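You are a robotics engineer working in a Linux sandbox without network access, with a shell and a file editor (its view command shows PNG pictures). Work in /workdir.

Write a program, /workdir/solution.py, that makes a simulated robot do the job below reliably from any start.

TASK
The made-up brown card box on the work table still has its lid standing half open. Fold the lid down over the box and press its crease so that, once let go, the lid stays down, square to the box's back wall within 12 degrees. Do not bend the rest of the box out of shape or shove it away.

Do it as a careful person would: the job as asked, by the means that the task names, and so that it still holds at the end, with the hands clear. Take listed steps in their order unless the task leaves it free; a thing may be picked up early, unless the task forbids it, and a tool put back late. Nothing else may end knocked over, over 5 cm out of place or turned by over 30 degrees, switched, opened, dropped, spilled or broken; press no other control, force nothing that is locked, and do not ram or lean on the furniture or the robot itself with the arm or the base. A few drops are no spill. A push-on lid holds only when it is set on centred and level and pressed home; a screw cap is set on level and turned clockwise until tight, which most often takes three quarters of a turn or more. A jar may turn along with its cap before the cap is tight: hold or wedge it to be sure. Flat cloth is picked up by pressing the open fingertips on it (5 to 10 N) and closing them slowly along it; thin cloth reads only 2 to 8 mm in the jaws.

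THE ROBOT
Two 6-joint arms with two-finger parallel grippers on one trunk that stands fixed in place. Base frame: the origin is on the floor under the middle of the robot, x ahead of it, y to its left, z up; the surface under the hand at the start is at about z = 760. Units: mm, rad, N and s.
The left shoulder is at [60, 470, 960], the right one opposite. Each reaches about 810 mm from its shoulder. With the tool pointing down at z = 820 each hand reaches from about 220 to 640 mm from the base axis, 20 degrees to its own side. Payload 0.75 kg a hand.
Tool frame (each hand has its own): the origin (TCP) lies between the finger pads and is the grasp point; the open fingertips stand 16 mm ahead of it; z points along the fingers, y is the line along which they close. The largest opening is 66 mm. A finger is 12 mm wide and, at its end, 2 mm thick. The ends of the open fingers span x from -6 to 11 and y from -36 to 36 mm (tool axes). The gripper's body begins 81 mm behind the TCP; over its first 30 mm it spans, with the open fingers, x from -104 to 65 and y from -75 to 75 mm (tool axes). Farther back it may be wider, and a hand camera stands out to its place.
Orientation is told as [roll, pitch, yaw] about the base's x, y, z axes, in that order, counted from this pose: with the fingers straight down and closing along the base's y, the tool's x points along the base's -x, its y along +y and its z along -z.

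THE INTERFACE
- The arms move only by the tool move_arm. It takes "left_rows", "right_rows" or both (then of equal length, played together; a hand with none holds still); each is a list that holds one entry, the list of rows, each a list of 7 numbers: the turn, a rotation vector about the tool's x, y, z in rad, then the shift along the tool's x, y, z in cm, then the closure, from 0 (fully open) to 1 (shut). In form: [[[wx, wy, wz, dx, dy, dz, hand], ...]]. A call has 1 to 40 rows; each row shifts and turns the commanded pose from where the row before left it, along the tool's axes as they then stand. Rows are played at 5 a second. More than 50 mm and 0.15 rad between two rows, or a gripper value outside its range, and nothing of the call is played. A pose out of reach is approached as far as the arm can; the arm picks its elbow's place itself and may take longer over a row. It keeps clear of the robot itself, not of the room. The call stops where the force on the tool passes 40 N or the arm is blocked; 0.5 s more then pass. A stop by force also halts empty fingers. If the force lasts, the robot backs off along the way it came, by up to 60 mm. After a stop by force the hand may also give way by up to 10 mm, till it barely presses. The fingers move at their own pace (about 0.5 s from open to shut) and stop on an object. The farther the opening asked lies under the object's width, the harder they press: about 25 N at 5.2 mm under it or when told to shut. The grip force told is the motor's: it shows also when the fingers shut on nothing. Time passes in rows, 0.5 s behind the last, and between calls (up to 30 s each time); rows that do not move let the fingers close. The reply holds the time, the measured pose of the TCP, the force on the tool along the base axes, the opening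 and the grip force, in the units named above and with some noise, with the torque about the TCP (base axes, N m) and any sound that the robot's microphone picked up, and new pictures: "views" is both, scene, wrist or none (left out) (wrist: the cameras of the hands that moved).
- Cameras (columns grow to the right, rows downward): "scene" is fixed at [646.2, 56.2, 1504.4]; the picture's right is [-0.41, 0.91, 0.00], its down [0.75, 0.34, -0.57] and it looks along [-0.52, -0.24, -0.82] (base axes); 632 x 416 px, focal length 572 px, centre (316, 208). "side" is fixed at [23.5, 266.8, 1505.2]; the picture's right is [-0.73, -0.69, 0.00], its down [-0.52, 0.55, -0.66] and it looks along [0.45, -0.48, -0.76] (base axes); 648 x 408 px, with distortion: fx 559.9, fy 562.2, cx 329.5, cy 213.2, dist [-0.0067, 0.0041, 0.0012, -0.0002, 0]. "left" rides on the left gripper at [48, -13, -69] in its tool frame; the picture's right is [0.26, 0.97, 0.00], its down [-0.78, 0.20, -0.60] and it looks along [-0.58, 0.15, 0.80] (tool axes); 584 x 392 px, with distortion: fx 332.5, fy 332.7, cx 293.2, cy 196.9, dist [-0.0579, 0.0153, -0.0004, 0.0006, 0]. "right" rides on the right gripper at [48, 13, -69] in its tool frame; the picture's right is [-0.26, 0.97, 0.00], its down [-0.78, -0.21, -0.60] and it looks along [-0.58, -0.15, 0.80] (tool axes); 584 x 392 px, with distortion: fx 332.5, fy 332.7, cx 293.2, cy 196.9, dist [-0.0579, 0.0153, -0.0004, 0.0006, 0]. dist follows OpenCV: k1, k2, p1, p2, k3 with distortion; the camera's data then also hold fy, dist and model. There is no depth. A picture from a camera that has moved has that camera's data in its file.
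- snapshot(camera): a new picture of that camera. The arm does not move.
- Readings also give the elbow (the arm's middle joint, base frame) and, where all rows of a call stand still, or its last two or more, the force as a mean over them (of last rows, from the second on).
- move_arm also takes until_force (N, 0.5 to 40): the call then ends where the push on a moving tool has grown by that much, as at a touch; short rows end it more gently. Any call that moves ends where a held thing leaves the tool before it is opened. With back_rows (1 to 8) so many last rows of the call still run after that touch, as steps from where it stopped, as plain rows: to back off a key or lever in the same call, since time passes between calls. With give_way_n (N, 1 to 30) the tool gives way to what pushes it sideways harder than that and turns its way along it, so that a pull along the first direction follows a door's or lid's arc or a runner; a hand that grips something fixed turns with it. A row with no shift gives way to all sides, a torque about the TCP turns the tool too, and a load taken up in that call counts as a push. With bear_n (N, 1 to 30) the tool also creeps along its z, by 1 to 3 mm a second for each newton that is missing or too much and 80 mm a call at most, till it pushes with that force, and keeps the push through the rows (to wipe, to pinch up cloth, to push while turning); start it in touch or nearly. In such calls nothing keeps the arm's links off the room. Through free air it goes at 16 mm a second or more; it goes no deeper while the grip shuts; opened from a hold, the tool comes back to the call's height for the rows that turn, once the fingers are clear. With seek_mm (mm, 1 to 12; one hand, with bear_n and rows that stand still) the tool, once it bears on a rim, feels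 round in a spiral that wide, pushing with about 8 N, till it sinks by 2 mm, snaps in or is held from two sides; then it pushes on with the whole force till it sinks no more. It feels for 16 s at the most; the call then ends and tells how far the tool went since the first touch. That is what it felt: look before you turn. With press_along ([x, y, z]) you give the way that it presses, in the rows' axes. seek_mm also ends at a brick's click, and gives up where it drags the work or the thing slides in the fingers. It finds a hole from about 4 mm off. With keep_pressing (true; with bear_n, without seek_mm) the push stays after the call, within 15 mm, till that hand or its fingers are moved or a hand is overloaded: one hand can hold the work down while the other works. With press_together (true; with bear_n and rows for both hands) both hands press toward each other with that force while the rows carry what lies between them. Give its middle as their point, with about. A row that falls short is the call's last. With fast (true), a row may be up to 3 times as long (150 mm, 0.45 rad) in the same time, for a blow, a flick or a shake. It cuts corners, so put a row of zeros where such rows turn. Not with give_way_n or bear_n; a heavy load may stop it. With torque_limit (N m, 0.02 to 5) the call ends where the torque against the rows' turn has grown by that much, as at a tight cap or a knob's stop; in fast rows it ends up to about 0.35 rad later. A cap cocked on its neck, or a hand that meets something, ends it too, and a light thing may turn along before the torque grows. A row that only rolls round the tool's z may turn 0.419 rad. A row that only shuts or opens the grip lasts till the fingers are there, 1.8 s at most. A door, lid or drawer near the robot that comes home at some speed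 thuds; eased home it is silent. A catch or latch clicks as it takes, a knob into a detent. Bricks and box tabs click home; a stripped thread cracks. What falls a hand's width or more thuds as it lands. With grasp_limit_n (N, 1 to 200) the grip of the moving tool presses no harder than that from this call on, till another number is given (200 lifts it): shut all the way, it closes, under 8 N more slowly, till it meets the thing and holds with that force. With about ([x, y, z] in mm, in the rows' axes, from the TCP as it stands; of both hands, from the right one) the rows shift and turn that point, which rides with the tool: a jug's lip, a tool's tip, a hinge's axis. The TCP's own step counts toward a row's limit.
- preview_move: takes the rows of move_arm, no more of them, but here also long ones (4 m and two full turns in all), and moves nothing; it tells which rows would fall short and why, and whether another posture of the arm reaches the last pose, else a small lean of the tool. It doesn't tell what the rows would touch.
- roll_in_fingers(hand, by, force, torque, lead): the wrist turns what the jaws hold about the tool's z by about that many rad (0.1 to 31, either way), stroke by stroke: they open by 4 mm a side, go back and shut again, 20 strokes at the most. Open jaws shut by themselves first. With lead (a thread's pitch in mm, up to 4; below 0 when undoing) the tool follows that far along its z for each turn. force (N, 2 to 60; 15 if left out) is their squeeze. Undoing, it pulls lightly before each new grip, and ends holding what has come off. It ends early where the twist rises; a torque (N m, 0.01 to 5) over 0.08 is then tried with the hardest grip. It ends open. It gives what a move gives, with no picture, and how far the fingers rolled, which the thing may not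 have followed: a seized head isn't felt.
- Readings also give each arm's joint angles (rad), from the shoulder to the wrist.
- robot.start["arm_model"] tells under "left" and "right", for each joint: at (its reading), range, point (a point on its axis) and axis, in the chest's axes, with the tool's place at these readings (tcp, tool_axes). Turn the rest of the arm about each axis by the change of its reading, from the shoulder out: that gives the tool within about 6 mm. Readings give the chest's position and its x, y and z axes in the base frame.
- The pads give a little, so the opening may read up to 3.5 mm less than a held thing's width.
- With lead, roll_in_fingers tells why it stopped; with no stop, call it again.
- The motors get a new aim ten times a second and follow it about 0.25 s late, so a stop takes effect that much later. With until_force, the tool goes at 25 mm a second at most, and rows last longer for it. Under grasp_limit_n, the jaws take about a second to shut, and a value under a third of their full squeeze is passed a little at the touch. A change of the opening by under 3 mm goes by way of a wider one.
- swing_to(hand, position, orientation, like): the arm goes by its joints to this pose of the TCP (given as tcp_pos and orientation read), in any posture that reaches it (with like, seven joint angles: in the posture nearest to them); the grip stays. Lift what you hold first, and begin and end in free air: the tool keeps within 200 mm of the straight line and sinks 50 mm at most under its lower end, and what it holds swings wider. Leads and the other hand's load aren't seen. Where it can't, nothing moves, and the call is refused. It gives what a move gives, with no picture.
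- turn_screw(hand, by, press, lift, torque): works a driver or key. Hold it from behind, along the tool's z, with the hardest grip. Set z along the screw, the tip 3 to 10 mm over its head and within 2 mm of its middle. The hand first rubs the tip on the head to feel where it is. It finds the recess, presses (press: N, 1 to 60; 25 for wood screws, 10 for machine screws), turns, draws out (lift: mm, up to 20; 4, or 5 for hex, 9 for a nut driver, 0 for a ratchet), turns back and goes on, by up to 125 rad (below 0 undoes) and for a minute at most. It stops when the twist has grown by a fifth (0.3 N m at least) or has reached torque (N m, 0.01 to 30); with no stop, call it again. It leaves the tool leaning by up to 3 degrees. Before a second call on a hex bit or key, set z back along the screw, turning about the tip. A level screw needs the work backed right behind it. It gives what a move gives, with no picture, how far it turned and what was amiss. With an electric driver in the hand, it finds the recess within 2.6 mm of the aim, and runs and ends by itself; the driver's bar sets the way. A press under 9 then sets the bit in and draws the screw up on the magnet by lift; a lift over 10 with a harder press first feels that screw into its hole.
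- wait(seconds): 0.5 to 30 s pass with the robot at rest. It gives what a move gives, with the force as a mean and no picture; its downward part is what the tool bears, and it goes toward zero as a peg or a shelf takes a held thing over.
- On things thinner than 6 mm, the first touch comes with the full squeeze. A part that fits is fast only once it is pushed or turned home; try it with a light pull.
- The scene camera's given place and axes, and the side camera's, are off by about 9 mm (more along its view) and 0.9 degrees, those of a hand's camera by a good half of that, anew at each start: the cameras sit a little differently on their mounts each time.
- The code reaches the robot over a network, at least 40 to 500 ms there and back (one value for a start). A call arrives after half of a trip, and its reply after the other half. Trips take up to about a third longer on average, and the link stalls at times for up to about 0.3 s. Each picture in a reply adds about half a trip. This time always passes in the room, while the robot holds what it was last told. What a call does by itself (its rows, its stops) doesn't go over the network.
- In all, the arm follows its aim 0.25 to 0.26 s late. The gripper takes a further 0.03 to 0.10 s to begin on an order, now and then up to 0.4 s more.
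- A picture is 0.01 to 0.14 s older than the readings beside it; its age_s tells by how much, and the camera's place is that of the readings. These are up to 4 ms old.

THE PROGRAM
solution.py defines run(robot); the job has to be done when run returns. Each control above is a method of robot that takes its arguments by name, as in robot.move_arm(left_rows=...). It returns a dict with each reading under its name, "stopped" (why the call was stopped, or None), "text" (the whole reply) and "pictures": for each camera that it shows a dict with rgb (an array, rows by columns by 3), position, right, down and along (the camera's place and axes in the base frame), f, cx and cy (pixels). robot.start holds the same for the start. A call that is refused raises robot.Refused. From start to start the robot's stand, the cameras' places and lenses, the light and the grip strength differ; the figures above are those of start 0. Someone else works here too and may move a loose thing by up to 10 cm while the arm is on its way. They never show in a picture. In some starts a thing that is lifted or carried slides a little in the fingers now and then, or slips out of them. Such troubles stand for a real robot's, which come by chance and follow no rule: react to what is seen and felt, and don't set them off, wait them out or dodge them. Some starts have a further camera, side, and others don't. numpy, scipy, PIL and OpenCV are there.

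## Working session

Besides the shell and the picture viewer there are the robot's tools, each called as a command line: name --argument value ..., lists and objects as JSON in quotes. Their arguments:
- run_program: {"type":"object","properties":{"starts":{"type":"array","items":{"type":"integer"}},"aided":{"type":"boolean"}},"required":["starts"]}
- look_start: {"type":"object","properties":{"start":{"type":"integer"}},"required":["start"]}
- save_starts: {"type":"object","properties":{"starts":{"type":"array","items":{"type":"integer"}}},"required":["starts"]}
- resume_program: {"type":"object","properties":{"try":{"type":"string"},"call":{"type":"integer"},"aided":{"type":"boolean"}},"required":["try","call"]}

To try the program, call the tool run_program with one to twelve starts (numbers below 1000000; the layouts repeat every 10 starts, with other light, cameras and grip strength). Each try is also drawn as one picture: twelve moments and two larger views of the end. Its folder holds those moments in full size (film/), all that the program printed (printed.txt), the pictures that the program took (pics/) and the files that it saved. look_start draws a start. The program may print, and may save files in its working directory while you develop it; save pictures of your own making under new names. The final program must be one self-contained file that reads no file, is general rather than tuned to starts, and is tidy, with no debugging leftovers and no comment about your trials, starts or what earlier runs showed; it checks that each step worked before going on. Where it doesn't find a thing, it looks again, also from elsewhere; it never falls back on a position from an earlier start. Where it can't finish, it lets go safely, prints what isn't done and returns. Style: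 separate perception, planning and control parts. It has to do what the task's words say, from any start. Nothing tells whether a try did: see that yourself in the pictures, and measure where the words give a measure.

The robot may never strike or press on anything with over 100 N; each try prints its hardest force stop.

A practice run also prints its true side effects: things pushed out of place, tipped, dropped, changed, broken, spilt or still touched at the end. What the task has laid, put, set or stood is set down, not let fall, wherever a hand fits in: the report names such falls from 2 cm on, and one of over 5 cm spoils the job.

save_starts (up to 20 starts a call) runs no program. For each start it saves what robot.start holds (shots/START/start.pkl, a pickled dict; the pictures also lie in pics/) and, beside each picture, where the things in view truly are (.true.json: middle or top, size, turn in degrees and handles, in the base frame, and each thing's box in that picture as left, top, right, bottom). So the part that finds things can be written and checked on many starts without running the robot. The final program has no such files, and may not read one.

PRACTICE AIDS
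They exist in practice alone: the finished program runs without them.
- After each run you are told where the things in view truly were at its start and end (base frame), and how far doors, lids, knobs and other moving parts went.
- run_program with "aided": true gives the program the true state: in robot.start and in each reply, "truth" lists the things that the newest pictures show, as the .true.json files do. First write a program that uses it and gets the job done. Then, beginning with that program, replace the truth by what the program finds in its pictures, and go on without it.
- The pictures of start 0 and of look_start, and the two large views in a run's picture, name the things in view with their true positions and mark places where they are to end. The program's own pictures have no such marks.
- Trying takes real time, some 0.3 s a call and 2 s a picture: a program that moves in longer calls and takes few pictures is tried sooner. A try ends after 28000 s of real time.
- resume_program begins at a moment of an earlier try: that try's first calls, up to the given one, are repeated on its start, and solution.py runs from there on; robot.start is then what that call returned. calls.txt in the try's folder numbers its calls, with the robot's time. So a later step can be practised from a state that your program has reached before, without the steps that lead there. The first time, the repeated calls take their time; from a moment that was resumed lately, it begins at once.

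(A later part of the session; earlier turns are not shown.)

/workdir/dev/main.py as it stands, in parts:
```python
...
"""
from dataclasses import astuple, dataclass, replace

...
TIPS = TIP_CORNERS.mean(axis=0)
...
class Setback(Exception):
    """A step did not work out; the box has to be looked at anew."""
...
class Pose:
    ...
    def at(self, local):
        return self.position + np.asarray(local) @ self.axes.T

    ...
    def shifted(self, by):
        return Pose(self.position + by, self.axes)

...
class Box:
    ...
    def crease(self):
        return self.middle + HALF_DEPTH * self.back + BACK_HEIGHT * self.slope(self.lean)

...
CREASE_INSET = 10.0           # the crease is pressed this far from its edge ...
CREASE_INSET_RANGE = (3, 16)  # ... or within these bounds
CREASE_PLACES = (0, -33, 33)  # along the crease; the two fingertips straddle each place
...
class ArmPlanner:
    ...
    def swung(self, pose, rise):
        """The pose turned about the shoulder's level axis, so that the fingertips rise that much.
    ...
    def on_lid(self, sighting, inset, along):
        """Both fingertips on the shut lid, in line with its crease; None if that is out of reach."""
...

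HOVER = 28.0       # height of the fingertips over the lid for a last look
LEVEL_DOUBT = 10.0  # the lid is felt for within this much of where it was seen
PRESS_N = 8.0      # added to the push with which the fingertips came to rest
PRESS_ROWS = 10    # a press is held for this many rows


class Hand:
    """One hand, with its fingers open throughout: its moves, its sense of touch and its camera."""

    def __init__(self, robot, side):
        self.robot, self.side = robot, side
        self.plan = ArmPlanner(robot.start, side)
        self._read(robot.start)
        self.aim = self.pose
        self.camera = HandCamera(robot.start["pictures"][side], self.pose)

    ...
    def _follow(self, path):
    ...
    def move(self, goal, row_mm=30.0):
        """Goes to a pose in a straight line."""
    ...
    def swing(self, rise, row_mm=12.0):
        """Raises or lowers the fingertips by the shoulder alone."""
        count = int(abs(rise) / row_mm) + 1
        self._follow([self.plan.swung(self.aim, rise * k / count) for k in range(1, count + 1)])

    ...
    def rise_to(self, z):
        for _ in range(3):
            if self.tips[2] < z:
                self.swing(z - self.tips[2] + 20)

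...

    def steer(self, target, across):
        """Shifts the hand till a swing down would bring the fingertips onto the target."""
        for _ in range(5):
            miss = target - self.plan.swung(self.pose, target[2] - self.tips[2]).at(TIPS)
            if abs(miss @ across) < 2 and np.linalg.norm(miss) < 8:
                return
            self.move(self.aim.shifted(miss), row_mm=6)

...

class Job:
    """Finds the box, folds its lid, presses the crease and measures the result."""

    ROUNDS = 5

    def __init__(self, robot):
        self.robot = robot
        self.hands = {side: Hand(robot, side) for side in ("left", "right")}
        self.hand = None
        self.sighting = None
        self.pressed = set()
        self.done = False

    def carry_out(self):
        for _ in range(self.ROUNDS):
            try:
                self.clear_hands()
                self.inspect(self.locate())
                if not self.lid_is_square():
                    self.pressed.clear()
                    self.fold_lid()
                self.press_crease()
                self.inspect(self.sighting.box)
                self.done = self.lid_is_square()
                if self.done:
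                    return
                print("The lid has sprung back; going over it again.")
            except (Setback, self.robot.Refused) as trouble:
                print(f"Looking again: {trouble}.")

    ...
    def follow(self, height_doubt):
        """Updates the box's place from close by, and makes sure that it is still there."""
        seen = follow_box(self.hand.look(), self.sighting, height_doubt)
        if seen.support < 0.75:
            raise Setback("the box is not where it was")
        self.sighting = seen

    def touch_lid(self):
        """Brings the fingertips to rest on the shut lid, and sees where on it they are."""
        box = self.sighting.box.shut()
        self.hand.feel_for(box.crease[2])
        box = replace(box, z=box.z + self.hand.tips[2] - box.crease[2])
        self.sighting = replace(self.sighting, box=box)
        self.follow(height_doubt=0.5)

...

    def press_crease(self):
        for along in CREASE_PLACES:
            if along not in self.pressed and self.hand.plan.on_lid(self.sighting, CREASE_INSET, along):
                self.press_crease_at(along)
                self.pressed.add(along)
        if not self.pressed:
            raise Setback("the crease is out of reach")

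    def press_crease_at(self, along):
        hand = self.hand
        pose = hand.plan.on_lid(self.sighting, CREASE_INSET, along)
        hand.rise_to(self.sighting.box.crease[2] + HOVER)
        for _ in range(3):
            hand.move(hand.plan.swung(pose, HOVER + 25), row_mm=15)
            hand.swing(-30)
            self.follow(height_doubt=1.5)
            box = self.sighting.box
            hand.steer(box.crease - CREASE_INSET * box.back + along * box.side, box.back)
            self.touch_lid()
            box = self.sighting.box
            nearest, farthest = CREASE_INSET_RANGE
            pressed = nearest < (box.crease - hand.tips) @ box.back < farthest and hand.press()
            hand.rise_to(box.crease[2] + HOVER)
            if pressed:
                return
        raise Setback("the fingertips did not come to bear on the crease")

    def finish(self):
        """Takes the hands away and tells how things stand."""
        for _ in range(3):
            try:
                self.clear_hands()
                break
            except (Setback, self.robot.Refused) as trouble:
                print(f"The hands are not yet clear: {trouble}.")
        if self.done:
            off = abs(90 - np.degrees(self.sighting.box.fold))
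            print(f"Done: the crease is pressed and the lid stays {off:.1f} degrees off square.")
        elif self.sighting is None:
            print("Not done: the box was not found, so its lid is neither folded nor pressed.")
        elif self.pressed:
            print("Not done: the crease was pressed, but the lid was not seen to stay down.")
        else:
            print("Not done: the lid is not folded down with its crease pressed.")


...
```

```bash
cd /workdir; cat dev/hook.py; cat dev/last.sh; ls runs; cat runs/008_start0/printed.txt
```

```text
# ---- practice-only logging ----
import pickle as _pk, time as _tm
np.set_printoptions(precision=1,suppress=True,linewidth=200)
_LOG=[]
def _show(s):
    if s is None: return 'None'
    b=s.box; return '(%.1f %.1f %.1f yaw %.1f fold %.1f lean %.1f) tilt %s sup %.2f view %.2f'%(b.x,b.y,b.z,*np.degrees([b.yaw,b.fold,b.lean]),np.degrees(s.tilt),s.support,s.in_view)
def _truth(r):
    T=r.get('truth')
    if not T: return None
    if isinstance(T,dict): T=T.get('things',T)
    T={t['name'][10:]:t for t in T if t['name'].startswith('kraft')}
    if 'lid' in T: print('        TRUE lid',T['lid']['now'],'pivot',T['lid']['pivot'],'axis',T['lid']['axis'],'back',T.get('back wall',{}).get('now'))
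_p=Hand._play
def _play(self,rows,**o):
    try: r=_p(self,rows,**o)
    finally: print('   %s n=%d aim'%(self.side[0],len(rows)),self.aim.at(TIPS),'tips',self.tips,'Fz',self.push)
    F=np.linalg.norm(r[self.side+'_wrist_force'])
    if F>28: print('      |F|',round(F,1))
    if r.get('pictures'):
        _truth(r); _LOG.append(dict(kind='look',side=self.side,reply=r,mount=(self.camera.mount.position,self.camera.mount.axes),fingers=self.camera.fingers))
    return r
Hand._play=_play
def _wrap(name):
    f=globals()[name]
    def g(*a,**k):
        t=_tm.process_time(); s=f(*a,**k)
        if name!='measure_box' or not _depth[0]:
            print('  >',name,_show(s),'%.1fs'%(_tm.process_time()-t), ('crease %s inset %.1f'%(s.box.crease,(s.box.crease-a[0].pivot)@s.box.back)) if name=='follow_box' else '')
            if s is not None and name!='search_box':
                _LOG.append(dict(kind=name,box=astuple(s.box),tilt=s.tilt,prior=(astuple(a[1].box),a[1].tilt,a[2]) if name=='follow_box' else astuple(a[1])))
        return s
    globals()[name]=g
_depth=[0]
_sb=search_box
def search_box(v):
    _depth[0]=1
    try: return _sb(v)
    finally: _depth[0]=0
for _n in ('measure_box','follow_box','search_box'): _wrap(_n)
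_run=run
def run(robot):
    try: _run(robot)
    finally: _pk.dump(_LOG,open('data.pkl','wb'))
d=${1:-$(ls -d runs/* | tail -1)}; cat $d/printed.txt | sed "s/'left lid flap': 77.0,\?//; s/'right lid flap': 77.0,\?//; s/'left side wall': 90.0,\?//;s/'right side wall': 90.0,\?//"| cut -c1-300
002_start1
003_start0
004_start1
005_start2
007_start4
008_start0
   l n=3 aim [ 324.6  125.6 1000.2] tips [325.3 125.3 989.4] Fz -1.1
   l n=8 aim [ 294.1  360.  1033.9] tips [ 296.1  359.7 1033.8] Fz 4.7
   r n=6 aim [ 293.9 -360.  1033.9] tips [ 297.6 -358.1 1032.6] Fz 3.8
  > search_box (341.7 -5.9 760.0 yaw 0.2 fold 39.8 lean 4.2) tilt [0.2 0. ] sup 0.97 view 1.00 10.6s 
   r n=11 aim [ 237.7 -160.5  990.2] tips [ 236.3 -164.8  990.6] Fz -2.6
   r n=2 aim [ 237.7 -160.5  990.2] tips [ 236.5 -164.4  991. ] Fz -3.2
        TRUE lid 39.1 pivot [389.0, 0.0, 843.0] axis [0.0, -1.0, 0.0] back 94.9
  > measure_box (341.2 -4.0 760.8 yaw -5.3 fold 39.2 lean 4.3) tilt [-4.7 -4.7] sup 0.99 view 1.00 0.6s 
   r n=12 aim [ 347.5    5.1 1000.2] tips [ 344.     3.8 1002.6] Fz -6.3
   r n=4 aim [348.2   6.4 956.7] tips [345.9   5.5 958.1] Fz -4.5
   r n=2 aim [348.2   6.4 956.7] tips [346.    5.6 958.1] Fz 0.2
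        TRUE lid 39.1 pivot [389.0, 0.0, 843.0] axis [0.0, -1.0, 0.0] back 94.9
  > follow_box (333.7 1.9 762.7 yaw -4.2 fold 38.8 lean 4.3) tilt [-4.9 -5. ] sup 0.97 view 0.28 0.4s crease [384.3  -1.8 846. ] inset 38.7
   r n=4 aim [334.4   1.8 919.4] tips [335.1  -0.6 921.1] Fz -5.4
   r n=12 aim [334.4   1.8 861. ] tips [336.3   2.9 868.2] Fz 6.0
   r n=5 aim [332.7  -1.1 843.7] tips [334.3  -0.4 850.6] Fz 6.0
   r n=2 aim [332.3  -1.9 839.7] tips [333.6  -1.1 846.5] Fz 3.8
   r n=2 aim [331.8  -2.7 835.7] tips [334.   -0.9 846.2] Fz 4.6
   r n=2 aim [331.8  -2.7 835.7] tips [334.4  -1.  846.3] Fz 6.5
        TRUE lid 85.2 pivot [388.0, 0.0, 843.0] axis [0.0, -1.0, 0.0] back 95.4
  > follow_box (332.3 3.6 762.9 yaw -5.3 fold 85.9 lean 4.3) tilt [-5.  -4.9] sup 1.00 view 0.09 0.4s crease [382.8  -1.1 846.2] inset 48.2
   r n=5 aim [336.2   5.  883.7] tips [336.    1.3 865. ] Fz -5.6
   r n=3 aim [337.9   7.8 913.1] tips [338.    5.  893.5] Fz -3.1
   r n=3 aim [377.1   6.7 899.2] tips [373.5   4.7 901.7] Fz -0.6
   r n=3 aim [375.1   3.3 869.2] tips [375.2   2.5 873.1] Fz -1.3
   r n=2 aim [375.1   3.3 869.2] tips [375.1   2.5 872.6] Fz -0.9
        TRUE lid 82.3 pivot [388.0, 0.0, 843.0] axis [0.0, -1.0, 0.0] back 95.7
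  > follow_box (334.1 2.5 761.3 yaw -4.6 fold 85.2 lean 4.3) tilt [-5.7 -5.6] sup 0.95 view 0.10 0.5s crease [384.7  -1.6 844.6] inset 9.9
   r n=1 aim [377.4   4.3 869.2] tips [377.2   3.5 873.6] Fz -1.7
   r n=6 aim [375.1   0.6 845.3] tips [376.4   1.5 851.6] Fz 4.4
   r n=2 aim [374.6  -0.1 841.3] tips [375.9   0.6 847.7] Fz 4.0
   r n=2 aim [374.2  -0.8 837.3] tips [375.9   0.4 845.3] Fz 7.1
   r n=2 aim [373.7  -1.5 833.3] tips [375.6   0.3 845. ] Fz 7.3
   r n=2 aim [373.7  -1.5 833.3] tips [375.6   0.4 844.9] Fz 7.9
        TRUE lid 84.8 pivot [388.0, 0.0, 843.0] axis [0.0, -1.0, 0.0] back 95.8
  > follow_box (333.3 4.8 761.8 yaw -4.8 fold 85.9 lean 4.3) tilt [-5.7 -5.4] sup 0.98 view 0.06 0.2s crease [383.8   0.5 845. ] inset 8.2
   r n=2 aim [373.3  -2.2 829.8] tips [375.8   0.8 844.9] Fz 7.9
   r n=2 aim [372.9  -2.9 826.3] tips [376.3   1.1 844.6] Fz 11.3
   r n=2 aim [372.4  -3.6 822.8] tips [376.6   1.6 844.4] Fz 12.1
   r n=2 aim [372.   -4.4 819.3] tips [377.    2.  844.3] Fz 14.1
   r n=2 aim [371.5  -5.1 815.8] tips [377.2   2.3 844.2] Fz 18.3
   r n=10 aim [371.5  -5.1 815.8] tips [377.4   2.7 844.3] Fz 18.3
   r n=5 aim [377.    3.7 864.5] tips [376.4   1.6 846.4] Fz -2.0
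   r n=4 aim [380.    8.6 911. ] tips [379.3   6.8 891.5] Fz -1.1
   r n=3 aim [376.1 -24.5 898. ] tips [376.2 -25.  882.6] Fz 0.5
   r n=3 aim [373.6 -27.9 868. ] tips [374.9 -26.8 875.2] Fz 2.5
   r n=2 aim [373.6 -27.9 868. ] tips [374.6 -27.1 873.1] Fz 0.7
        TRUE lid 82.3 pivot [390.0, 2.0, 843.0] axis [0.0, -1.0, 0.0] back 95.7
  > follow_box (340.1 4.5 761.9 yaw -4.8 fold 85.3 lean 4.3) tilt [-6.3 -5.9] sup 0.98 view 0.13 0.4s crease [390.7   0.2 845.2] inset 13.7
   r n=2 aim [380.  -28.4 868. ] tips [378.6 -28.6 871.5] Fz -2.1
   r n=1 aim [382.3 -27.7 868. ] tips [381.3 -27.4 871.4] Fz -2.0
   r n=6 aim [379.9 -30.9 846.8] tips [379.7 -29.8 852.4] Fz 3.9
   r n=2 aim [379.4 -31.6 842.8] tips [379.1 -30.6 847.7] Fz 3.0
   r n=2 aim [378.9 -32.3 838.8] tips [379.2 -30.9 846.6] Fz 3.2
   r n=2 aim [378.3 -33.  834.8] tips [379.4 -30.8 846.3] Fz 6.8
   r n=2 aim [378.3 -33.  834.8] tips [379.6 -30.7 846.3] Fz 6.2
        TRUE lid 85.0 pivot [390.0, 2.0, 843.0] axis [0.0, -1.0, 0.0] back 95.6
  > follow_box (339.4 8.1 763.0 yaw -5.4 fold 86.5 lean 4.3) tilt [-5.7 -5.1] sup 1.00 view 0.07 0.4s crease [389.9   3.4 846.3] inset 7.1
   r n=2 aim [377.8 -33.7 831.3] tips [380.3 -30.3 846.1] Fz 7.9
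   r n=2 aim [377.3 -34.4 827.8] tips [380.7 -30.  846. ] Fz 11.2
   r n=2 aim [376.8 -35.1 824.3] tips [380.9 -30.  846.1] Fz 13.4
   r n=2 aim [376.3 -35.8 820.8] tips [381.5 -29.7 845.9] Fz 15.9
   r n=10 aim [376.3 -35.8 820.8] tips [381.8 -29.2 845.9] Fz 16.0
   r n=5 aim [382.4 -27.5 869.2] tips [381.4 -29.5 852.3] Fz -4.0
   r n=4 aim [385.5 -23.2 911.2] tips [385.1 -24.1 893.6] Fz -3.3
   r n=5 aim [386.4  44.1 899.3] tips [386.1  42.6 901.4] Fz -3.0
   r n=3 aim [384.7  40.7 869.3] tips [385.   40.4 873.1] Fz -1.3
   r n=2 aim [384.7  40.7 869.3] tips [385.   40.5 873.2] Fz -0.8
        TRUE lid 82.8 pivot [392.0, 3.0, 843.0] axis [0.0, -1.0, 0.0] back 95.7
  > follow_box (329.6 -0.6 762.8 yaw -3.9 fold 86.5 lean 4.3) tilt [-5.5 -5.2] sup 0.99 view 0.06 0.6s crease [380.3  -4.  846. ] inset -1.7
   r n=3 aim [374.2  33.9 869.3] tips [375.   31.1 850.6] Fz -2.9
      |F| 28.3
   r n=1 aim [372.1  33.2 869.3] tips [372.5  30.5 850.4] Fz -3.6
      |F| 28.1
   r n=2 aim [371.9  32.6 865.3] tips [371.6  29.6 846.2] Fz -2.2
   r n=2 aim [371.6  32.  861.3] tips [371.1  28.4 846.2] Fz -3.7
   r n=2 aim [371.6  32.  861.3] tips [371.1  28.6 846.6] Fz -4.3
        TRUE lid 82.8 pivot [392.0, 3.0, 843.0] axis [0.0, -1.0, 0.0] back 95.7
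  > follow_box (325.4 -1.9 762.9 yaw -4.9 fold 85.2 lean 4.3) tilt [-5.  -5.8] sup 0.93 view 0.07 0.3s crease [376.   -6.3 846.2] inset 7.8
   r n=2 aim [371.3  31.5 857.8] tips [371.2  29.  847.1] Fz -2.3
   r n=2 aim [371.1  30.9 854.3] tips [371.2  28.9 847.6] Fz -2.8
   r n=2 aim [370.8  30.3 850.8] tips [371.2  29.  847.8] Fz 0.5
   r n=2 aim [370.5  29.7 847.3] tips [370.9  29.5 847.4] Fz 2.5
   r n=2 aim [370.2  29.1 843.8] tips [370.9  29.4 846.3] Fz 3.5
   r n=10 aim [370.2  29.1 843.8] tips [370.9  28.9 845.2] Fz 2.4
   r n=5 aim [373.4  36.  892.7] tips [372.8  32.3 870.9] Fz -3.7
   r n=2 aim [374.3  38.  916. ] tips [374.1  35.8 896.2] Fz -3.6
   r n=9 aim [ 373.7   36.7 1020. ] tips [373.8  37.8 998.9] Fz -5.7
   r n=11 aim [ 208.  -146.7  993.2] tips [ 211.6 -144.6  989.2] Fz -0.1
   r n=2 aim [ 208.  -146.7  993.2] tips [ 210.8 -145.5  988.8] Fz 0.4
        TRUE lid 82.8 pivot [392.0, 3.0, 843.0] axis [0.0, -1.0, 0.0] back 95.7
  > measure_box (340.4 -4.1 759.9 yaw -5.2 fold 83.1 lean 5.1) tilt [-3.9 -5.1] sup 0.99 view 1.00 0.4s 
   r n=10 aim [ 293.9 -360.  1033.9] tips [ 292.9 -359.3 1035.4] Fz -8.2
Done: the crease is pressed and the lid stays 6.9 degrees off square.
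```

```bash
cd /workdir; sed -n 345,432p dev/main.py; cat shots/0/*.true.json 2>/dev/null | head -c 2500; ls shots/0 shots/0/pics
```

```text
        weight = outline.found * outline.length / 15
        lenience = max(1.0, reach_mm / 3)

        def misfit(trial):
            miss = outline.misses(Box(*trial[:6]), trial[6:]) / lenience
            damped = np.sign(miss) * np.sqrt(weight * np.log1p(miss * miss))
            below_rim = max(0.0, trial[4] + trial[5] - np.pi / 2 - 0.02) / 0.003
            return np.concatenate([damped, (trial - prior) / doubt, [below_rim]])

        state = least_squares(misfit, state, x_scale=[5.0] * 3 + [0.03] * 5, max_nfev=12).x
    box, tilt = Box(*state[:6]), state[6:]
    outline = Outline(view, box, tilt, 2)
    return Sighting(box, tilt, outline.support(box, tilt), outline.in_view)


def measure_box(view, box):
    """Fits all of the box, from a rough guess, in a picture that shows most of it."""
    guess = Sighting(replace(box, z=TABLE_Z, lean=BACK_LEAN), np.zeros(2))
    return fit_box(view, guess, [100, 100, 8, 1, 1, 0.03, view.tilt_doubt, view.tilt_doubt])


def follow_box(view, last, height_doubt):
    """Brings a sighting up to date from a close picture that shows only a part of the lid."""
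    return fit_box(view, last, [12, 12, height_doubt, 0.05, 0.02, 0.002, 0.02, 0.02])


def card_patches(view):
    """The middles of the widest patches of card that lie over the work area."""
    room = cv2.distanceTransform(np.pad(view.card, 1).astype(np.uint8), cv2.DIST_L2, 5)[1:-1, 1:-1]
    patches = []
    while room.max() > 12 and len(patches) < 5:
        _, radius, _, pixel = cv2.minMaxLoc(room)
        cv2.circle(room, pixel, int(1.5 * radius), 0, -1)
        x, y, _ = view.at_height(np.array(pixel), TABLE_Z + WALL_HEIGHT)
        if 150 < x < 650 and abs(y) < 450:
            patches.append(np.array(pixel, float))
    return patches


def rough_boxes(view):
    """A few boxes whose silhouettes roughly cover a patch of card, the likeliest first."""
    scale, slide, height = 0.25, 14, TABLE_Z + WALL_HEIGHT
    card, plain = (np.pad(cv2.resize(mask.astype(np.float32), None, fx=scale, fy=scale,
                                     interpolation=cv2.INTER_AREA), slide)
                   for mask in (view.card, ~view.card & ~view.dark))
    rated = []
    for patch in card_patches(view):
        x, y, _ = view.at_height(patch, height)
        for yaw in np.radians(np.arange(-180, 180, 15)):
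            for fold in np.radians([35, 60, 83]):
                box = Box(x, y, TABLE_Z, yaw, fold)
                inside = np.zeros(np.array(card.shape) - 2 * slide, np.float32)
                for panel in view.project(box.panels()):
                    cv2.fillConvexPoly(inside, np.round(16 * scale * panel).astype(np.int32), 1, shift=4)
                around = cv2.dilate(inside, np.ones((7, 7))) - inside
                cover = (cv2.matchTemplate(card, inside - 1.5 * around, cv2.TM_CCORR)
                         - cv2.matchTemplate(plain, inside, cv2.TM_CCORR))
                _, best, _, shift = cv2.minMaxLoc(cover / max(inside.sum(), 1.0))
                place = view.at_height(patch + (np.array(shift) - slide) / scale, height)
                rated.append((best, replace(box, x=place[0], y=place[1])))
    boxes = []
    for _, box in sorted(rated, key=lambda pair: -pair[0]):
        if all(np.linalg.norm(box.middle - other.middle) > 80 or box.back @ other.back < 0.8
               for other in boxes):
            boxes.append(box)
    return boxes[:6]


def search_box(views):
    """The best fit of the box anywhere in these views, or None if there is no fair one."""
    sightings = [measure_box(view, box) for view in views for box in rough_boxes(view)]
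    fair = [s for s in sightings if s.support > 0.7 and s.in_view > 0.6]
    return max(fair, key=lambda s: s.support * s.in_view ** 0.25, default=None)


# ---------------------------------------------------------------------------------------------
# Planning
# ---------------------------------------------------------------------------------------------

FOLD_INSET = 50.0             # the lid is pushed down this far in front of its crease
CREASE_INSET = 10.0           # the crease is pressed this far from its edge ...
CREASE_INSET_RANGE = (3, 16)  # ... or within these bounds
CREASE_PLACES = (0, -33, 33)  # along the crease; the two fingertips straddle each place
TRAVEL_Z = TABLE_Z + BACK_HEIGHT + LID_LENGTH + 20


class ArmPlanner:
    """Poses that one arm reaches with ease."""
shots/0:
pics
start.pkl

shots/0/pics:
000_left.json
000_left.png
000_left.true.json
000_right.json
000_right.png
000_right.true.json
000_scene.json
000_scene.png
000_scene.true.json
000_side.json
000_side.png
000_side.true.json
```

View /workdir/runs/008_start0/film.png

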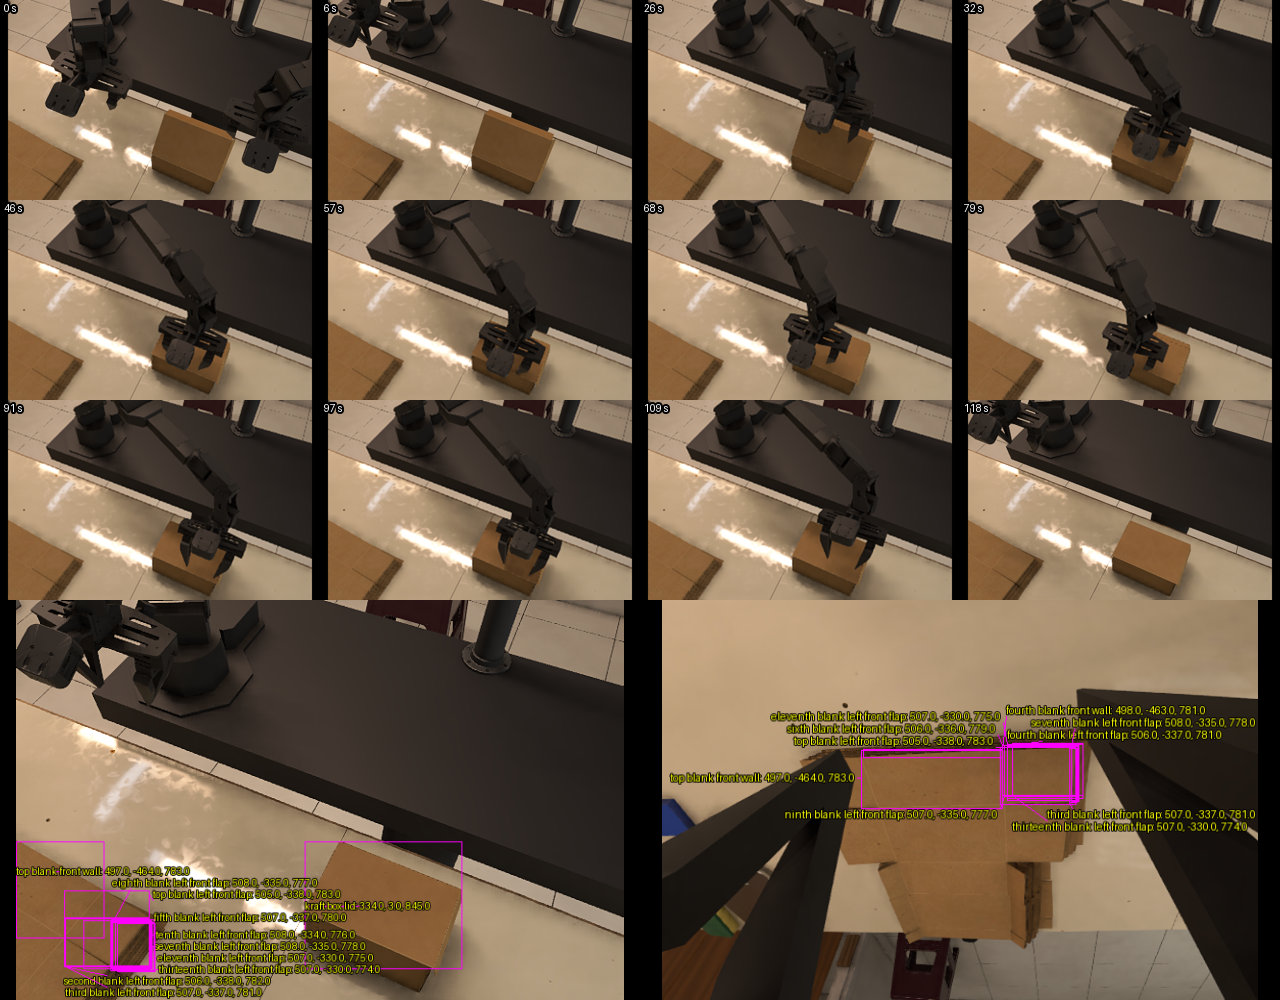

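```bash
cd /workdir; cp dev/main.py dev/main_v1.py
python3 - <<'EOF'
s=open('dev/main.py').read()

s=s.replace('''CREASE_PLACES = (0, -33, 33)  # along the crease; the two fingertips straddle each place''',
'''CREASE_PLACES = (-22, 0, 22)  # along the crease; the two fingertips straddle each place''')

old=s[s.index('HOVER = 28.0 '):s.index('class Hand:\n')]
s=s.replace(old,'''HOVER = 28.0        # height of the fingertips over the lid for a last look
SLACK = 30.0        # a swing this long takes up the shoulder's friction
LEVEL_DOUBT = 10.0  # the lid is felt for within this much of where it was seen
PRESS_N = 8.0       # added to the push with which the fingertips came to rest
PRESS_ROWS = 10     # a press is held for this many rows


''')

old=s[s.index('    def steer(self, target, across):'):s.index('class Job:')]
s=s.replace(old,'''    def hover_over(self, pose):
        """Comes to rest over a pose by a swing down, so that the next swing down is followed at once."""
        self.move(self.plan.swung(pose, HOVER + SLACK - 4), row_mm=15)
        self.swing(-SLACK)

    def landing(self, z):
        """Where a swing down would bring the fingertips to this height."""
        return self.plan.swung(self.pose, z - self.tips[2]).at(TIPS)

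    def feel_for(self, level):
        """Lowers the fingertips till they rest on something at about this level."""
        start = self.tips[2]
        if start > level + LEVEL_DOUBT:
            self.swing(level + LEVEL_DOUBT / 2 - start, row_mm=4)
        for _ in range(14):
            before = self.tips[2]
            self.swing(-4, row_mm=3)
            if self.tips[2] < level - LEVEL_DOUBT:
                raise Setback("the fingertips met no lid")
            came_down = self.tips[2] < min(start - 4, level + LEVEL_DOUBT)
            if came_down and before - self.tips[2] < 1:
                return
        raise Setback("the fingertips were held up above the lid's level")

    def press(self):
        """Presses on what the fingertips rest on; tells whether it bore the push."""
        level, rest_push = self.tips[2], self.push
        for _ in range(6):
            self.swing(-3.5, row_mm=2)
            if self.tips[2] < level - 4:
                return False
            if self.push > rest_push + PRESS_N:
                break
        self._follow([self.aim] * PRESS_ROWS)
        return self.push > rest_push + PRESS_N / 2


''')

old=s[s.index('    def press_crease(self):'):s.index('    def finish(self):')]
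s=s.replace(old,'''    def press_crease(self):
        """Presses the crease place by place; one that has failed again and again is left out."""
        for along in CREASE_PLACES:
            while along not in self.pressed and self.attempts[along] < self.ATTEMPTS_PER_PLACE:
                self.attempts[along] += 1
                if self.line_up(along) and self.press_crease_below():
                    self.pressed.add(along)
        if not self.pressed:
            self.attempts.clear()
            raise Setback("the fingertips did not come to bear on the crease")

    def line_up(self, along):
        """Brings the fingertips over a place on the crease by sight; tells whether they got there."""
        hand = self.hand
        pose = hand.plan.on_lid(self.sighting, CREASE_INSET, along)
        if pose is None:
            return False
        hand.rise_to(self.sighting.box.crease[2] + HOVER)
        for _ in range(4):
            hand.hover_over(pose)
            self.follow(height_doubt=1.5)
            box = self.sighting.box
            target = box.crease - CREASE_INSET * box.back + along * box.side
            miss = target - hand.landing(target[2])
            if abs(miss @ box.back) < 3 and abs(miss @ box.side) < 10:
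                return True
            pose = pose.shifted(miss)
        return False

    def press_crease_below(self):
        """Sets the fingertips down, presses if they are seen next to the crease, and lifts them."""
        self.touch_lid()
        hand, box = self.hand, self.sighting.box
        nearest, farthest = CREASE_INSET_RANGE
        pressed = nearest < (box.crease - hand.tips) @ box.back < farthest and hand.press()
        hand.rise_to(box.crease[2] + HOVER)
        return pressed

''')
s=s.replace('''    ROUNDS = 5
''','''    ROUNDS = 5
    ATTEMPTS_PER_PLACE = 3
''')
s=s.replace('''        self.pressed = set()
        self.done''','''        self.pressed = set()
        self.attempts = Counter()
        self.done''')
s=s.replace('''                    self.pressed.clear()
''','''                    self.pressed.clear()
                    self.attempts.clear()
''')
s=s.replace('from dataclasses import astuple','from collections import Counter\nfrom dataclasses import astuple')
open('dev/main.py','w').write(s)

h=open('dev/hook.py').read()
h=h.replace("_LOG=[]\n","_LOG=[]\n_TXT=[]\n_print=print\ndef _log(*a): _TXT.append(' '.join(str(x) for x in a))\n")
h=h.replace("print('        TRUE","_log('        TRUE").replace("print('   %s n=","_log('   %s n=").replace("print('      |F|'","_log('      |F|'").replace("print('  >'","_log('  >'")
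h=h.replace("    finally: _pk.dump(_LOG,open('data.pkl','wb'))","    finally:\n        _pk.dump(_LOG,open('data.pkl','wb')); open('log.txt','w').write('\\n'.join(_TXT)+'\\n')")
h+='''
def print(*a):
    _log('PRINT',*a); _print(*a)
_pr=Hand.press
def _press(self):
    p0=self.push; ok=_pr(self); _log('  PRESS ok=%s %.1f -> %.1f'%(ok,p0,self.push)); return ok
Hand.press=_press
'''
open('dev/hook.py','w').write(h)
EOF
cat dev/main.py dev/hook.py > solution.py; python3 -c "import solution"
```

```text
(no output)
```

run_program --starts '[0,13,7]' --aided true

```text
start 0: the program ran to its end; ended at 133 s after 80 calls; force stops 0; side effects: none; picture: runs/009_start0/film.png
truly, at the start (base frame, mm): kraft box lid middle [349.0, 0.0, 885.0], turned to 39.1 degrees (shut 90.0, open 0.0); kraft box left lip tab middle [302.0, 87.0, 903.0], turned to 90.0 degrees (shut 90.0, open 0.0); kraft box left lid flap middle [338.0, 92.0, 874.0], turned to 77.0 degrees (shut 90.0, open 0.0); kraft box lid lip middle [293.0, 0.0, 917.0], turned to 79.4 degrees (shut 90.0, open 0.0); kraft box left side wall middle [339.0, 86.0, 801.0], turned to 90.0 degrees (shut 90.0, open 0.0); kraft box left front flap middle [325.0, 85.0, 801.0], turned to 90.0 degrees (shut 90.0, open 0.0); kraft box right lid flap middle [338.0, -92.0, 874.0], turned to 77.0 degrees (shut 90.0, open 0.0); kraft box front wall middle [283.0, 0.0, 801.0], turned to 91.2 degrees (shut 90.0, open 0.0); kraft box back wall middle [393.0, 0.0, 802.0], turned to 94.9 degrees (shut 90.0, open 0.0); kraft box middle [339.0, 0.0, 760.0], turned -90.0 degrees; kraft box right side wall middle [339.0, -86.0, 801.0], turned to 90.0 degrees (shut 90.0, open 0.0); kraft box right front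 flap middle [324.0, -85.0, 801.0], turned to 90.0 degrees (shut 90.0, open 0.0); top blank left front flap middle [505.0, -338.0, 783.0], turned to -0.0 degrees (shut 90.0, open 0.0); second blank left front flap middle [506.0, -338.0, 782.0], turned to -0.0 degrees (shut 90.0, open 0.0); third blank left front flap middle [507.0, -337.0, 781.0], turned to -0.0 degrees (shut 90.0, open 0.0); fourth blank left front flap middle [506.0, -337.0, 781.0], turned to -0.0 degrees (shut 90.0, open 0.0)
truly, at the end (base frame, mm): kraft box lid middle [336.0, 5.0, 844.0], turned to 83.7 degrees (shut 90.0, open 0.0); top blank left front flap middle [505.0, -338.0, 783.0], turned to -0.0 degrees (shut 90.0, open 0.0); second blank left front flap middle [506.0, -338.0, 782.0], turned to -0.0 degrees (shut 90.0, open 0.0); third blank left front flap middle [507.0, -337.0, 781.0], turned to -0.0 degrees (shut 90.0, open 0.0); fourth blank left front flap middle [506.0, -337.0, 781.0], turned to -0.0 degrees (shut 90.0, open 0.0); fifth blank left front flap middle [507.0, -337.0, 780.0], turned to -0.0 degrees (shut 90.0, open 0.0); sixth blank left front flap middle [506.0, -336.0, 779.0], turned to -0.0 degrees (shut 90.0, open 0.0); seventh blank left front flap middle [508.0, -335.0, 778.0], turned to -0.0 degrees (shut 90.0, open 0.0); eighth blank left front flap middle [508.0, -335.0, 777.0], turned to -0.0 degrees (shut 90.0, open 0.0); ninth blank left front flap middle [507.0, -335.0, 777.0], turned to -0.0 degrees (shut 90.0, open 0.0); tenth blank left front flap middle [508.0, -334.0, 776.0], turned to -0.0 degrees (shut 90.0, open 0.0); top blank front wall middle [497.0, -464.0, 783.0], turned to -0.1 degrees (shut 90.0, open 0.0); eleventh blank left front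 flap middle [507.0, -330.0, 775.0], turned to -0.0 degrees (shut 90.0, open 0.0); twelfth blank left front flap middle [507.0, -330.0, 774.0], turned to -0.0 degrees (shut 90.0, open 0.0); thirteenth blank left front flap middle [507.0, -330.0, 774.0], turned to -0.0 degrees (shut 90.0, open 0.0); fourth blank front wall middle [498.0, -463.0, 781.0], turned to -0.1 degrees (shut 90.0, open 0.0)
truly, parts that move: kraft box lid turns from 90 (shut) to 0 (open) degrees: 39.1 at the start, 39.1 to 86.4 on the way, 83.7 at the end; kraft box left lip tab turns from 90 (shut) to 0 (open) degrees: 90 at the start, 90 to 90 on the way, 90 at the end; kraft box left lid flap turns from 90 (shut) to 0 (open) degrees: 77 at the start, 77 to 77 on the way, 77 at the end; kraft box lid lip turns from 90 (shut) to 0 (open) degrees: 79.4 at the start, 79 to 79.4 on the way, 79 at the end; kraft box left side wall turns from 90 (shut) to 0 (open) degrees: 90 at the start, 90 to 90 on the way, 90 at the end; kraft box left front flap turns from 90 (shut) to 0 (open) degrees: 90 at the start, 90 to 90 on the way, 90 at the end; kraft box right lid flap turns from 90 (shut) to 0 (open) degrees: 77 at the start, 77 to 77 on the way, 77 at the end; kraft box front wall turns from 90 (shut) to 0 (open) degrees: 91.2 at the start, 90.1 to 91.5 on the way, 90.9 at the end
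Done: the crease is pressed and the lid stays 5.8 degrees off square.

start 13: the program ran to its end; ended at 108 s after 64 calls; force stops 0; side effects: none; picture: runs/009_start13/film.png
truly, at the start (base frame, mm): kraft box lid middle [349.0, 0.0, 885.0], turned to 39.1 degrees (shut 90.0, open 0.0); kraft box left lip tab middle [302.0, 87.0, 903.0], turned to 90.0 degrees (shut 90.0, open 0.0); kraft box left lid flap middle [338.0, 92.0, 874.0], turned to 77.0 degrees (shut 90.0, open 0.0); kraft box right lip tab middle [302.0, -87.0, 903.0], turned to 90.0 degrees (shut 90.0, open 0.0); kraft box lid lip middle [293.0, 0.0, 917.0], turned to 79.4 degrees (shut 90.0, open 0.0); kraft box right lid flap middle [338.0, -92.0, 874.0], turned to 77.0 degrees (shut 90.0, open 0.0); kraft box left front flap middle [325.0, 85.0, 801.0], turned to 90.0 degrees (shut 90.0, open 0.0); kraft box left side wall middle [339.0, 86.0, 801.0], turned to 90.0 degrees (shut 90.0, open 0.0); kraft box left back flap middle [376.0, 84.0, 801.0], turned to 94.0 degrees (shut 90.0, open 0.0); kraft box front wall middle [283.0, 0.0, 801.0], turned to 91.2 degrees (shut 90.0, open 0.0); kraft box right front flap middle [325.0, -85.0, 801.0], turned to 90.0 degrees (shut 90.0, open 0.0); kraft box right side wall middle [339.0, -86.0, 801.0], turned to 90.0 degrees (shut 90.0, open 0.0); kraft box back wall middle [393.0, 0.0, 802.0], turned to 94.9 degrees (shut 90.0, open 0.0); kraft box right back flap middle [376.0, -84.0, 801.0], turned to 94.0 degrees (shut 90.0, open 0.0); kraft box middle [339.0, 0.0, 760.0], turned -90.0 degrees; top blank left front flap middle [506.0, -338.0, 783.0], turned to -0.0 degrees (shut 90.0, open 0.0)
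truly, at the end (base frame, mm): kraft box lid middle [335.0, 3.0, 845.0], turned to 82.9 degrees (shut 90.0, open 0.0); top blank left front flap middle [506.0, -338.0, 783.0], turned to -0.0 degrees (shut 90.0, open 0.0); second blank left front flap middle [506.0, -338.0, 782.0], turned to -0.0 degrees (shut 90.0, open 0.0); third blank left front flap middle [507.0, -337.0, 781.0], turned to -0.0 degrees (shut 90.0, open 0.0); fourth blank left front flap middle [506.0, -337.0, 781.0], turned to -0.0 degrees (shut 90.0, open 0.0); fifth blank left front flap middle [507.0, -336.0, 780.0], turned to -0.0 degrees (shut 90.0, open 0.0); sixth blank left front flap middle [506.0, -336.0, 779.0], turned to -0.0 degrees (shut 90.0, open 0.0); seventh blank left front flap middle [508.0, -335.0, 778.0], turned to -0.0 degrees (shut 90.0, open 0.0); eighth blank left front flap middle [508.0, -335.0, 777.0], turned to -0.0 degrees (shut 90.0, open 0.0); ninth blank left front flap middle [507.0, -334.0, 777.0], turned to -0.0 degrees (shut 90.0, open 0.0); kraft box left lid flap middle [333.0, 96.0, 829.0], turned to 77.0 degrees (shut 90.0, open 0.0); eleventh blank left front flap middle [507.0, -330.0, 775.0], turned to -0.0 degrees (shut 90.0, open 0.0); tenth blank left front flap middle [508.0, -334.0, 776.0], turned to -0.0 degrees (shut 90.0, open 0.0); twelfth blank left front flap middle [507.0, -330.0, 774.0], turned to -0.0 degrees (shut 90.0, open 0.0); kraft box right lid flap middle [335.0, -89.0, 829.0], turned to 77.0 degrees (shut 90.0, open 0.0); thirteenth blank left front flap middle [507.0, -330.0, 774.0], turned to -0.0 degrees (shut 90.0, open 0.0)
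truly, parts that move: kraft box lid turns from 90 (shut) to 0 (open) degrees: 39.1 at the start, 39.1 to 85.8 on the way, 82.9 at the end; kraft box left lip tab turns from 90 (shut) to 0 (open) degrees: 90 at the start, 90 to 90 on the way, 90 at the end; kraft box left lid flap turns from 90 (shut) to 0 (open) degrees: 77 at the start, 77 to 77 on the way, 77 at the end; kraft box right lip tab turns from 90 (shut) to 0 (open) degrees: 90 at the start, 90 to 90 on the way, 90 at the end; kraft box lid lip turns from 90 (shut) to 0 (open) degrees: 79.4 at the start, 79 to 79.4 on the way, 79 at the end; kraft box right lid flap turns from 90 (shut) to 0 (open) degrees: 77 at the start, 77 to 77 on the way, 77 at the end; kraft box left front flap turns from 90 (shut) to 0 (open) degrees: 90 at the start, 90 to 90 on the way, 90 at the end; kraft box left side wall turns from 90 (shut) to 0 (open) degrees: 90 at the start, 90 to 90 on the way, 90 at the end
Done: the crease is pressed and the lid stays 6.6 degrees off square.

start 7: the program ran to its end; ended at 111 s after 62 calls; force stops 0; side effects: none; picture: runs/009_start7/film.png
truly, at the start (base frame, mm): kraft box lid middle [349.0, -100.0, 885.0], turned to 39.1 degrees (shut 90.0, open 0.0); kraft box left lip tab middle [302.0, -13.0, 903.0], turned to 90.0 degrees (shut 90.0, open 0.0); kraft box left lid flap middle [338.0, -8.0, 874.0], turned to 77.0 degrees (shut 90.0, open 0.0); kraft box lid lip middle [293.0, -100.0, 917.0], turned to 79.4 degrees (shut 90.0, open 0.0); kraft box right lip tab middle [302.0, -187.0, 903.0], turned to 90.0 degrees (shut 90.0, open 0.0); kraft box right lid flap middle [338.0, -192.0, 874.0], turned to 77.0 degrees (shut 90.0, open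 0.0); kraft box left front flap middle [324.0, -15.0, 801.0], turned to 90.0 degrees (shut 90.0, open 0.0); kraft box left side wall middle [339.0, -14.0, 801.0], turned to 90.0 degrees (shut 90.0, open 0.0); kraft box left back flap middle [376.0, -17.0, 801.0], turned to 94.0 degrees (shut 90.0, open 0.0); kraft box front wall middle [283.0, -100.0, 801.0], turned to 91.2 degrees (shut 90.0, open 0.0); top blank left front flap middle [505.0, -438.0, 783.0], turned to -0.0 degrees (shut 90.0, open 0.0); second blank left front flap middle [506.0, -438.0, 782.0], turned to -0.0 degrees (shut 90.0, open 0.0); third blank left front flap middle [507.0, -437.0, 781.0], turned to -0.0 degrees (shut 90.0, open 0.0); fourth blank left front flap middle [506.0, -437.0, 781.0], turned to -0.0 degrees (shut 90.0, open 0.0); fifth blank left front flap middle [507.0, -437.0, 780.0], turned to -0.0 degrees (shut 90.0, open 0.0); sixth blank left front flap middle [506.0, -436.0, 779.0], turned to -0.0 degrees (shut 90.0, open 0.0)
truly, at the end (base frame, mm): kraft box lid middle [334.0, -96.0, 845.0], turned to 82.4 degrees (shut 90.0, open 0.0); kraft box right lid flap middle [334.0, -188.0, 830.0], turned to 77.0 degrees (shut 90.0, open 0.0); kraft box right lip tab middle [288.0, -184.0, 825.0], turned to 90.0 degrees (shut 90.0, open 0.0); kraft box right front flap middle [329.0, -181.0, 801.0], turned to 90.0 degrees (shut 90.0, open 0.0); kraft box right side wall middle [344.0, -182.0, 801.0], turned to 90.0 degrees (shut 90.0, open 0.0); kraft box right back flap middle [380.0, -179.0, 800.0], turned to 94.0 degrees (shut 90.0, open 0.0); kraft box lid lip middle [272.0, -96.0, 830.0], turned to 79.0 degrees (shut 90.0, open 0.0); top blank left front flap middle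 [505.0, -438.0, 783.0], turned to -0.0 degrees (shut 90.0, open 0.0); third blank left front flap middle [507.0, -437.0, 781.0], turned to -0.0 degrees (shut 90.0, open 0.0); fourth blank left front flap middle [506.0, -437.0, 781.0], turned to -0.0 degrees (shut 90.0, open 0.0); fifth blank left front flap middle [507.0, -437.0, 780.0], turned to -0.0 degrees (shut 90.0, open 0.0); sixth blank left front flap middle [506.0, -436.0, 779.0], turned to -0.0 degrees (shut 90.0, open 0.0); seventh blank left front flap middle [507.0, -435.0, 778.0], turned to -0.0 degrees (shut 90.0, open 0.0); eleventh blank left front flap middle [507.0, -430.0, 775.0], turned to -0.0 degrees (shut 90.0, open 0.0); ninth blank left front flap middle [507.0, -435.0, 777.0], turned to -0.0 degrees (shut 90.0, open 0.0); twelfth blank left front flap middle [507.0, -430.0, 774.0], turned to -0.0 degrees (shut 90.0, open 0.0)
truly, parts that move: kraft box lid turns from 90 (shut) to 0 (open) degrees: 39.1 at the start, 39.1 to 85.2 on the way, 82.4 at the end; kraft box left lip tab turns from 90 (shut) to 0 (open) degrees: 90 at the start, 90 to 90 on the way, 90 at the end; kraft box left lid flap turns from 90 (shut) to 0 (open) degrees: 77 at the start, 77 to 77 on the way, 77 at the end; kraft box lid lip turns from 90 (shut) to 0 (open) degrees: 79.4 at the start, 79 to 79.4 on the way, 79 at the end; kraft box right lip tab turns from 90 (shut) to 0 (open) degrees: 90 at the start, 90 to 90 on the way, 90 at the end; kraft box right lid flap turns from 90 (shut) to 0 (open) degrees: 77 at the start, 77 to 77 on the way, 77 at the end; kraft box left front flap turns from 90 (shut) to 0 (open) degrees: 90 at the start, 90 to 90 on the way, 90 at the end; kraft box left side wall turns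 from 90 (shut) to 0 (open) degrees: 90 at the start, 90 to 90 on the way, 90 at the end
Done: the crease is pressed and the lid stays 7.3 degrees off square.
```

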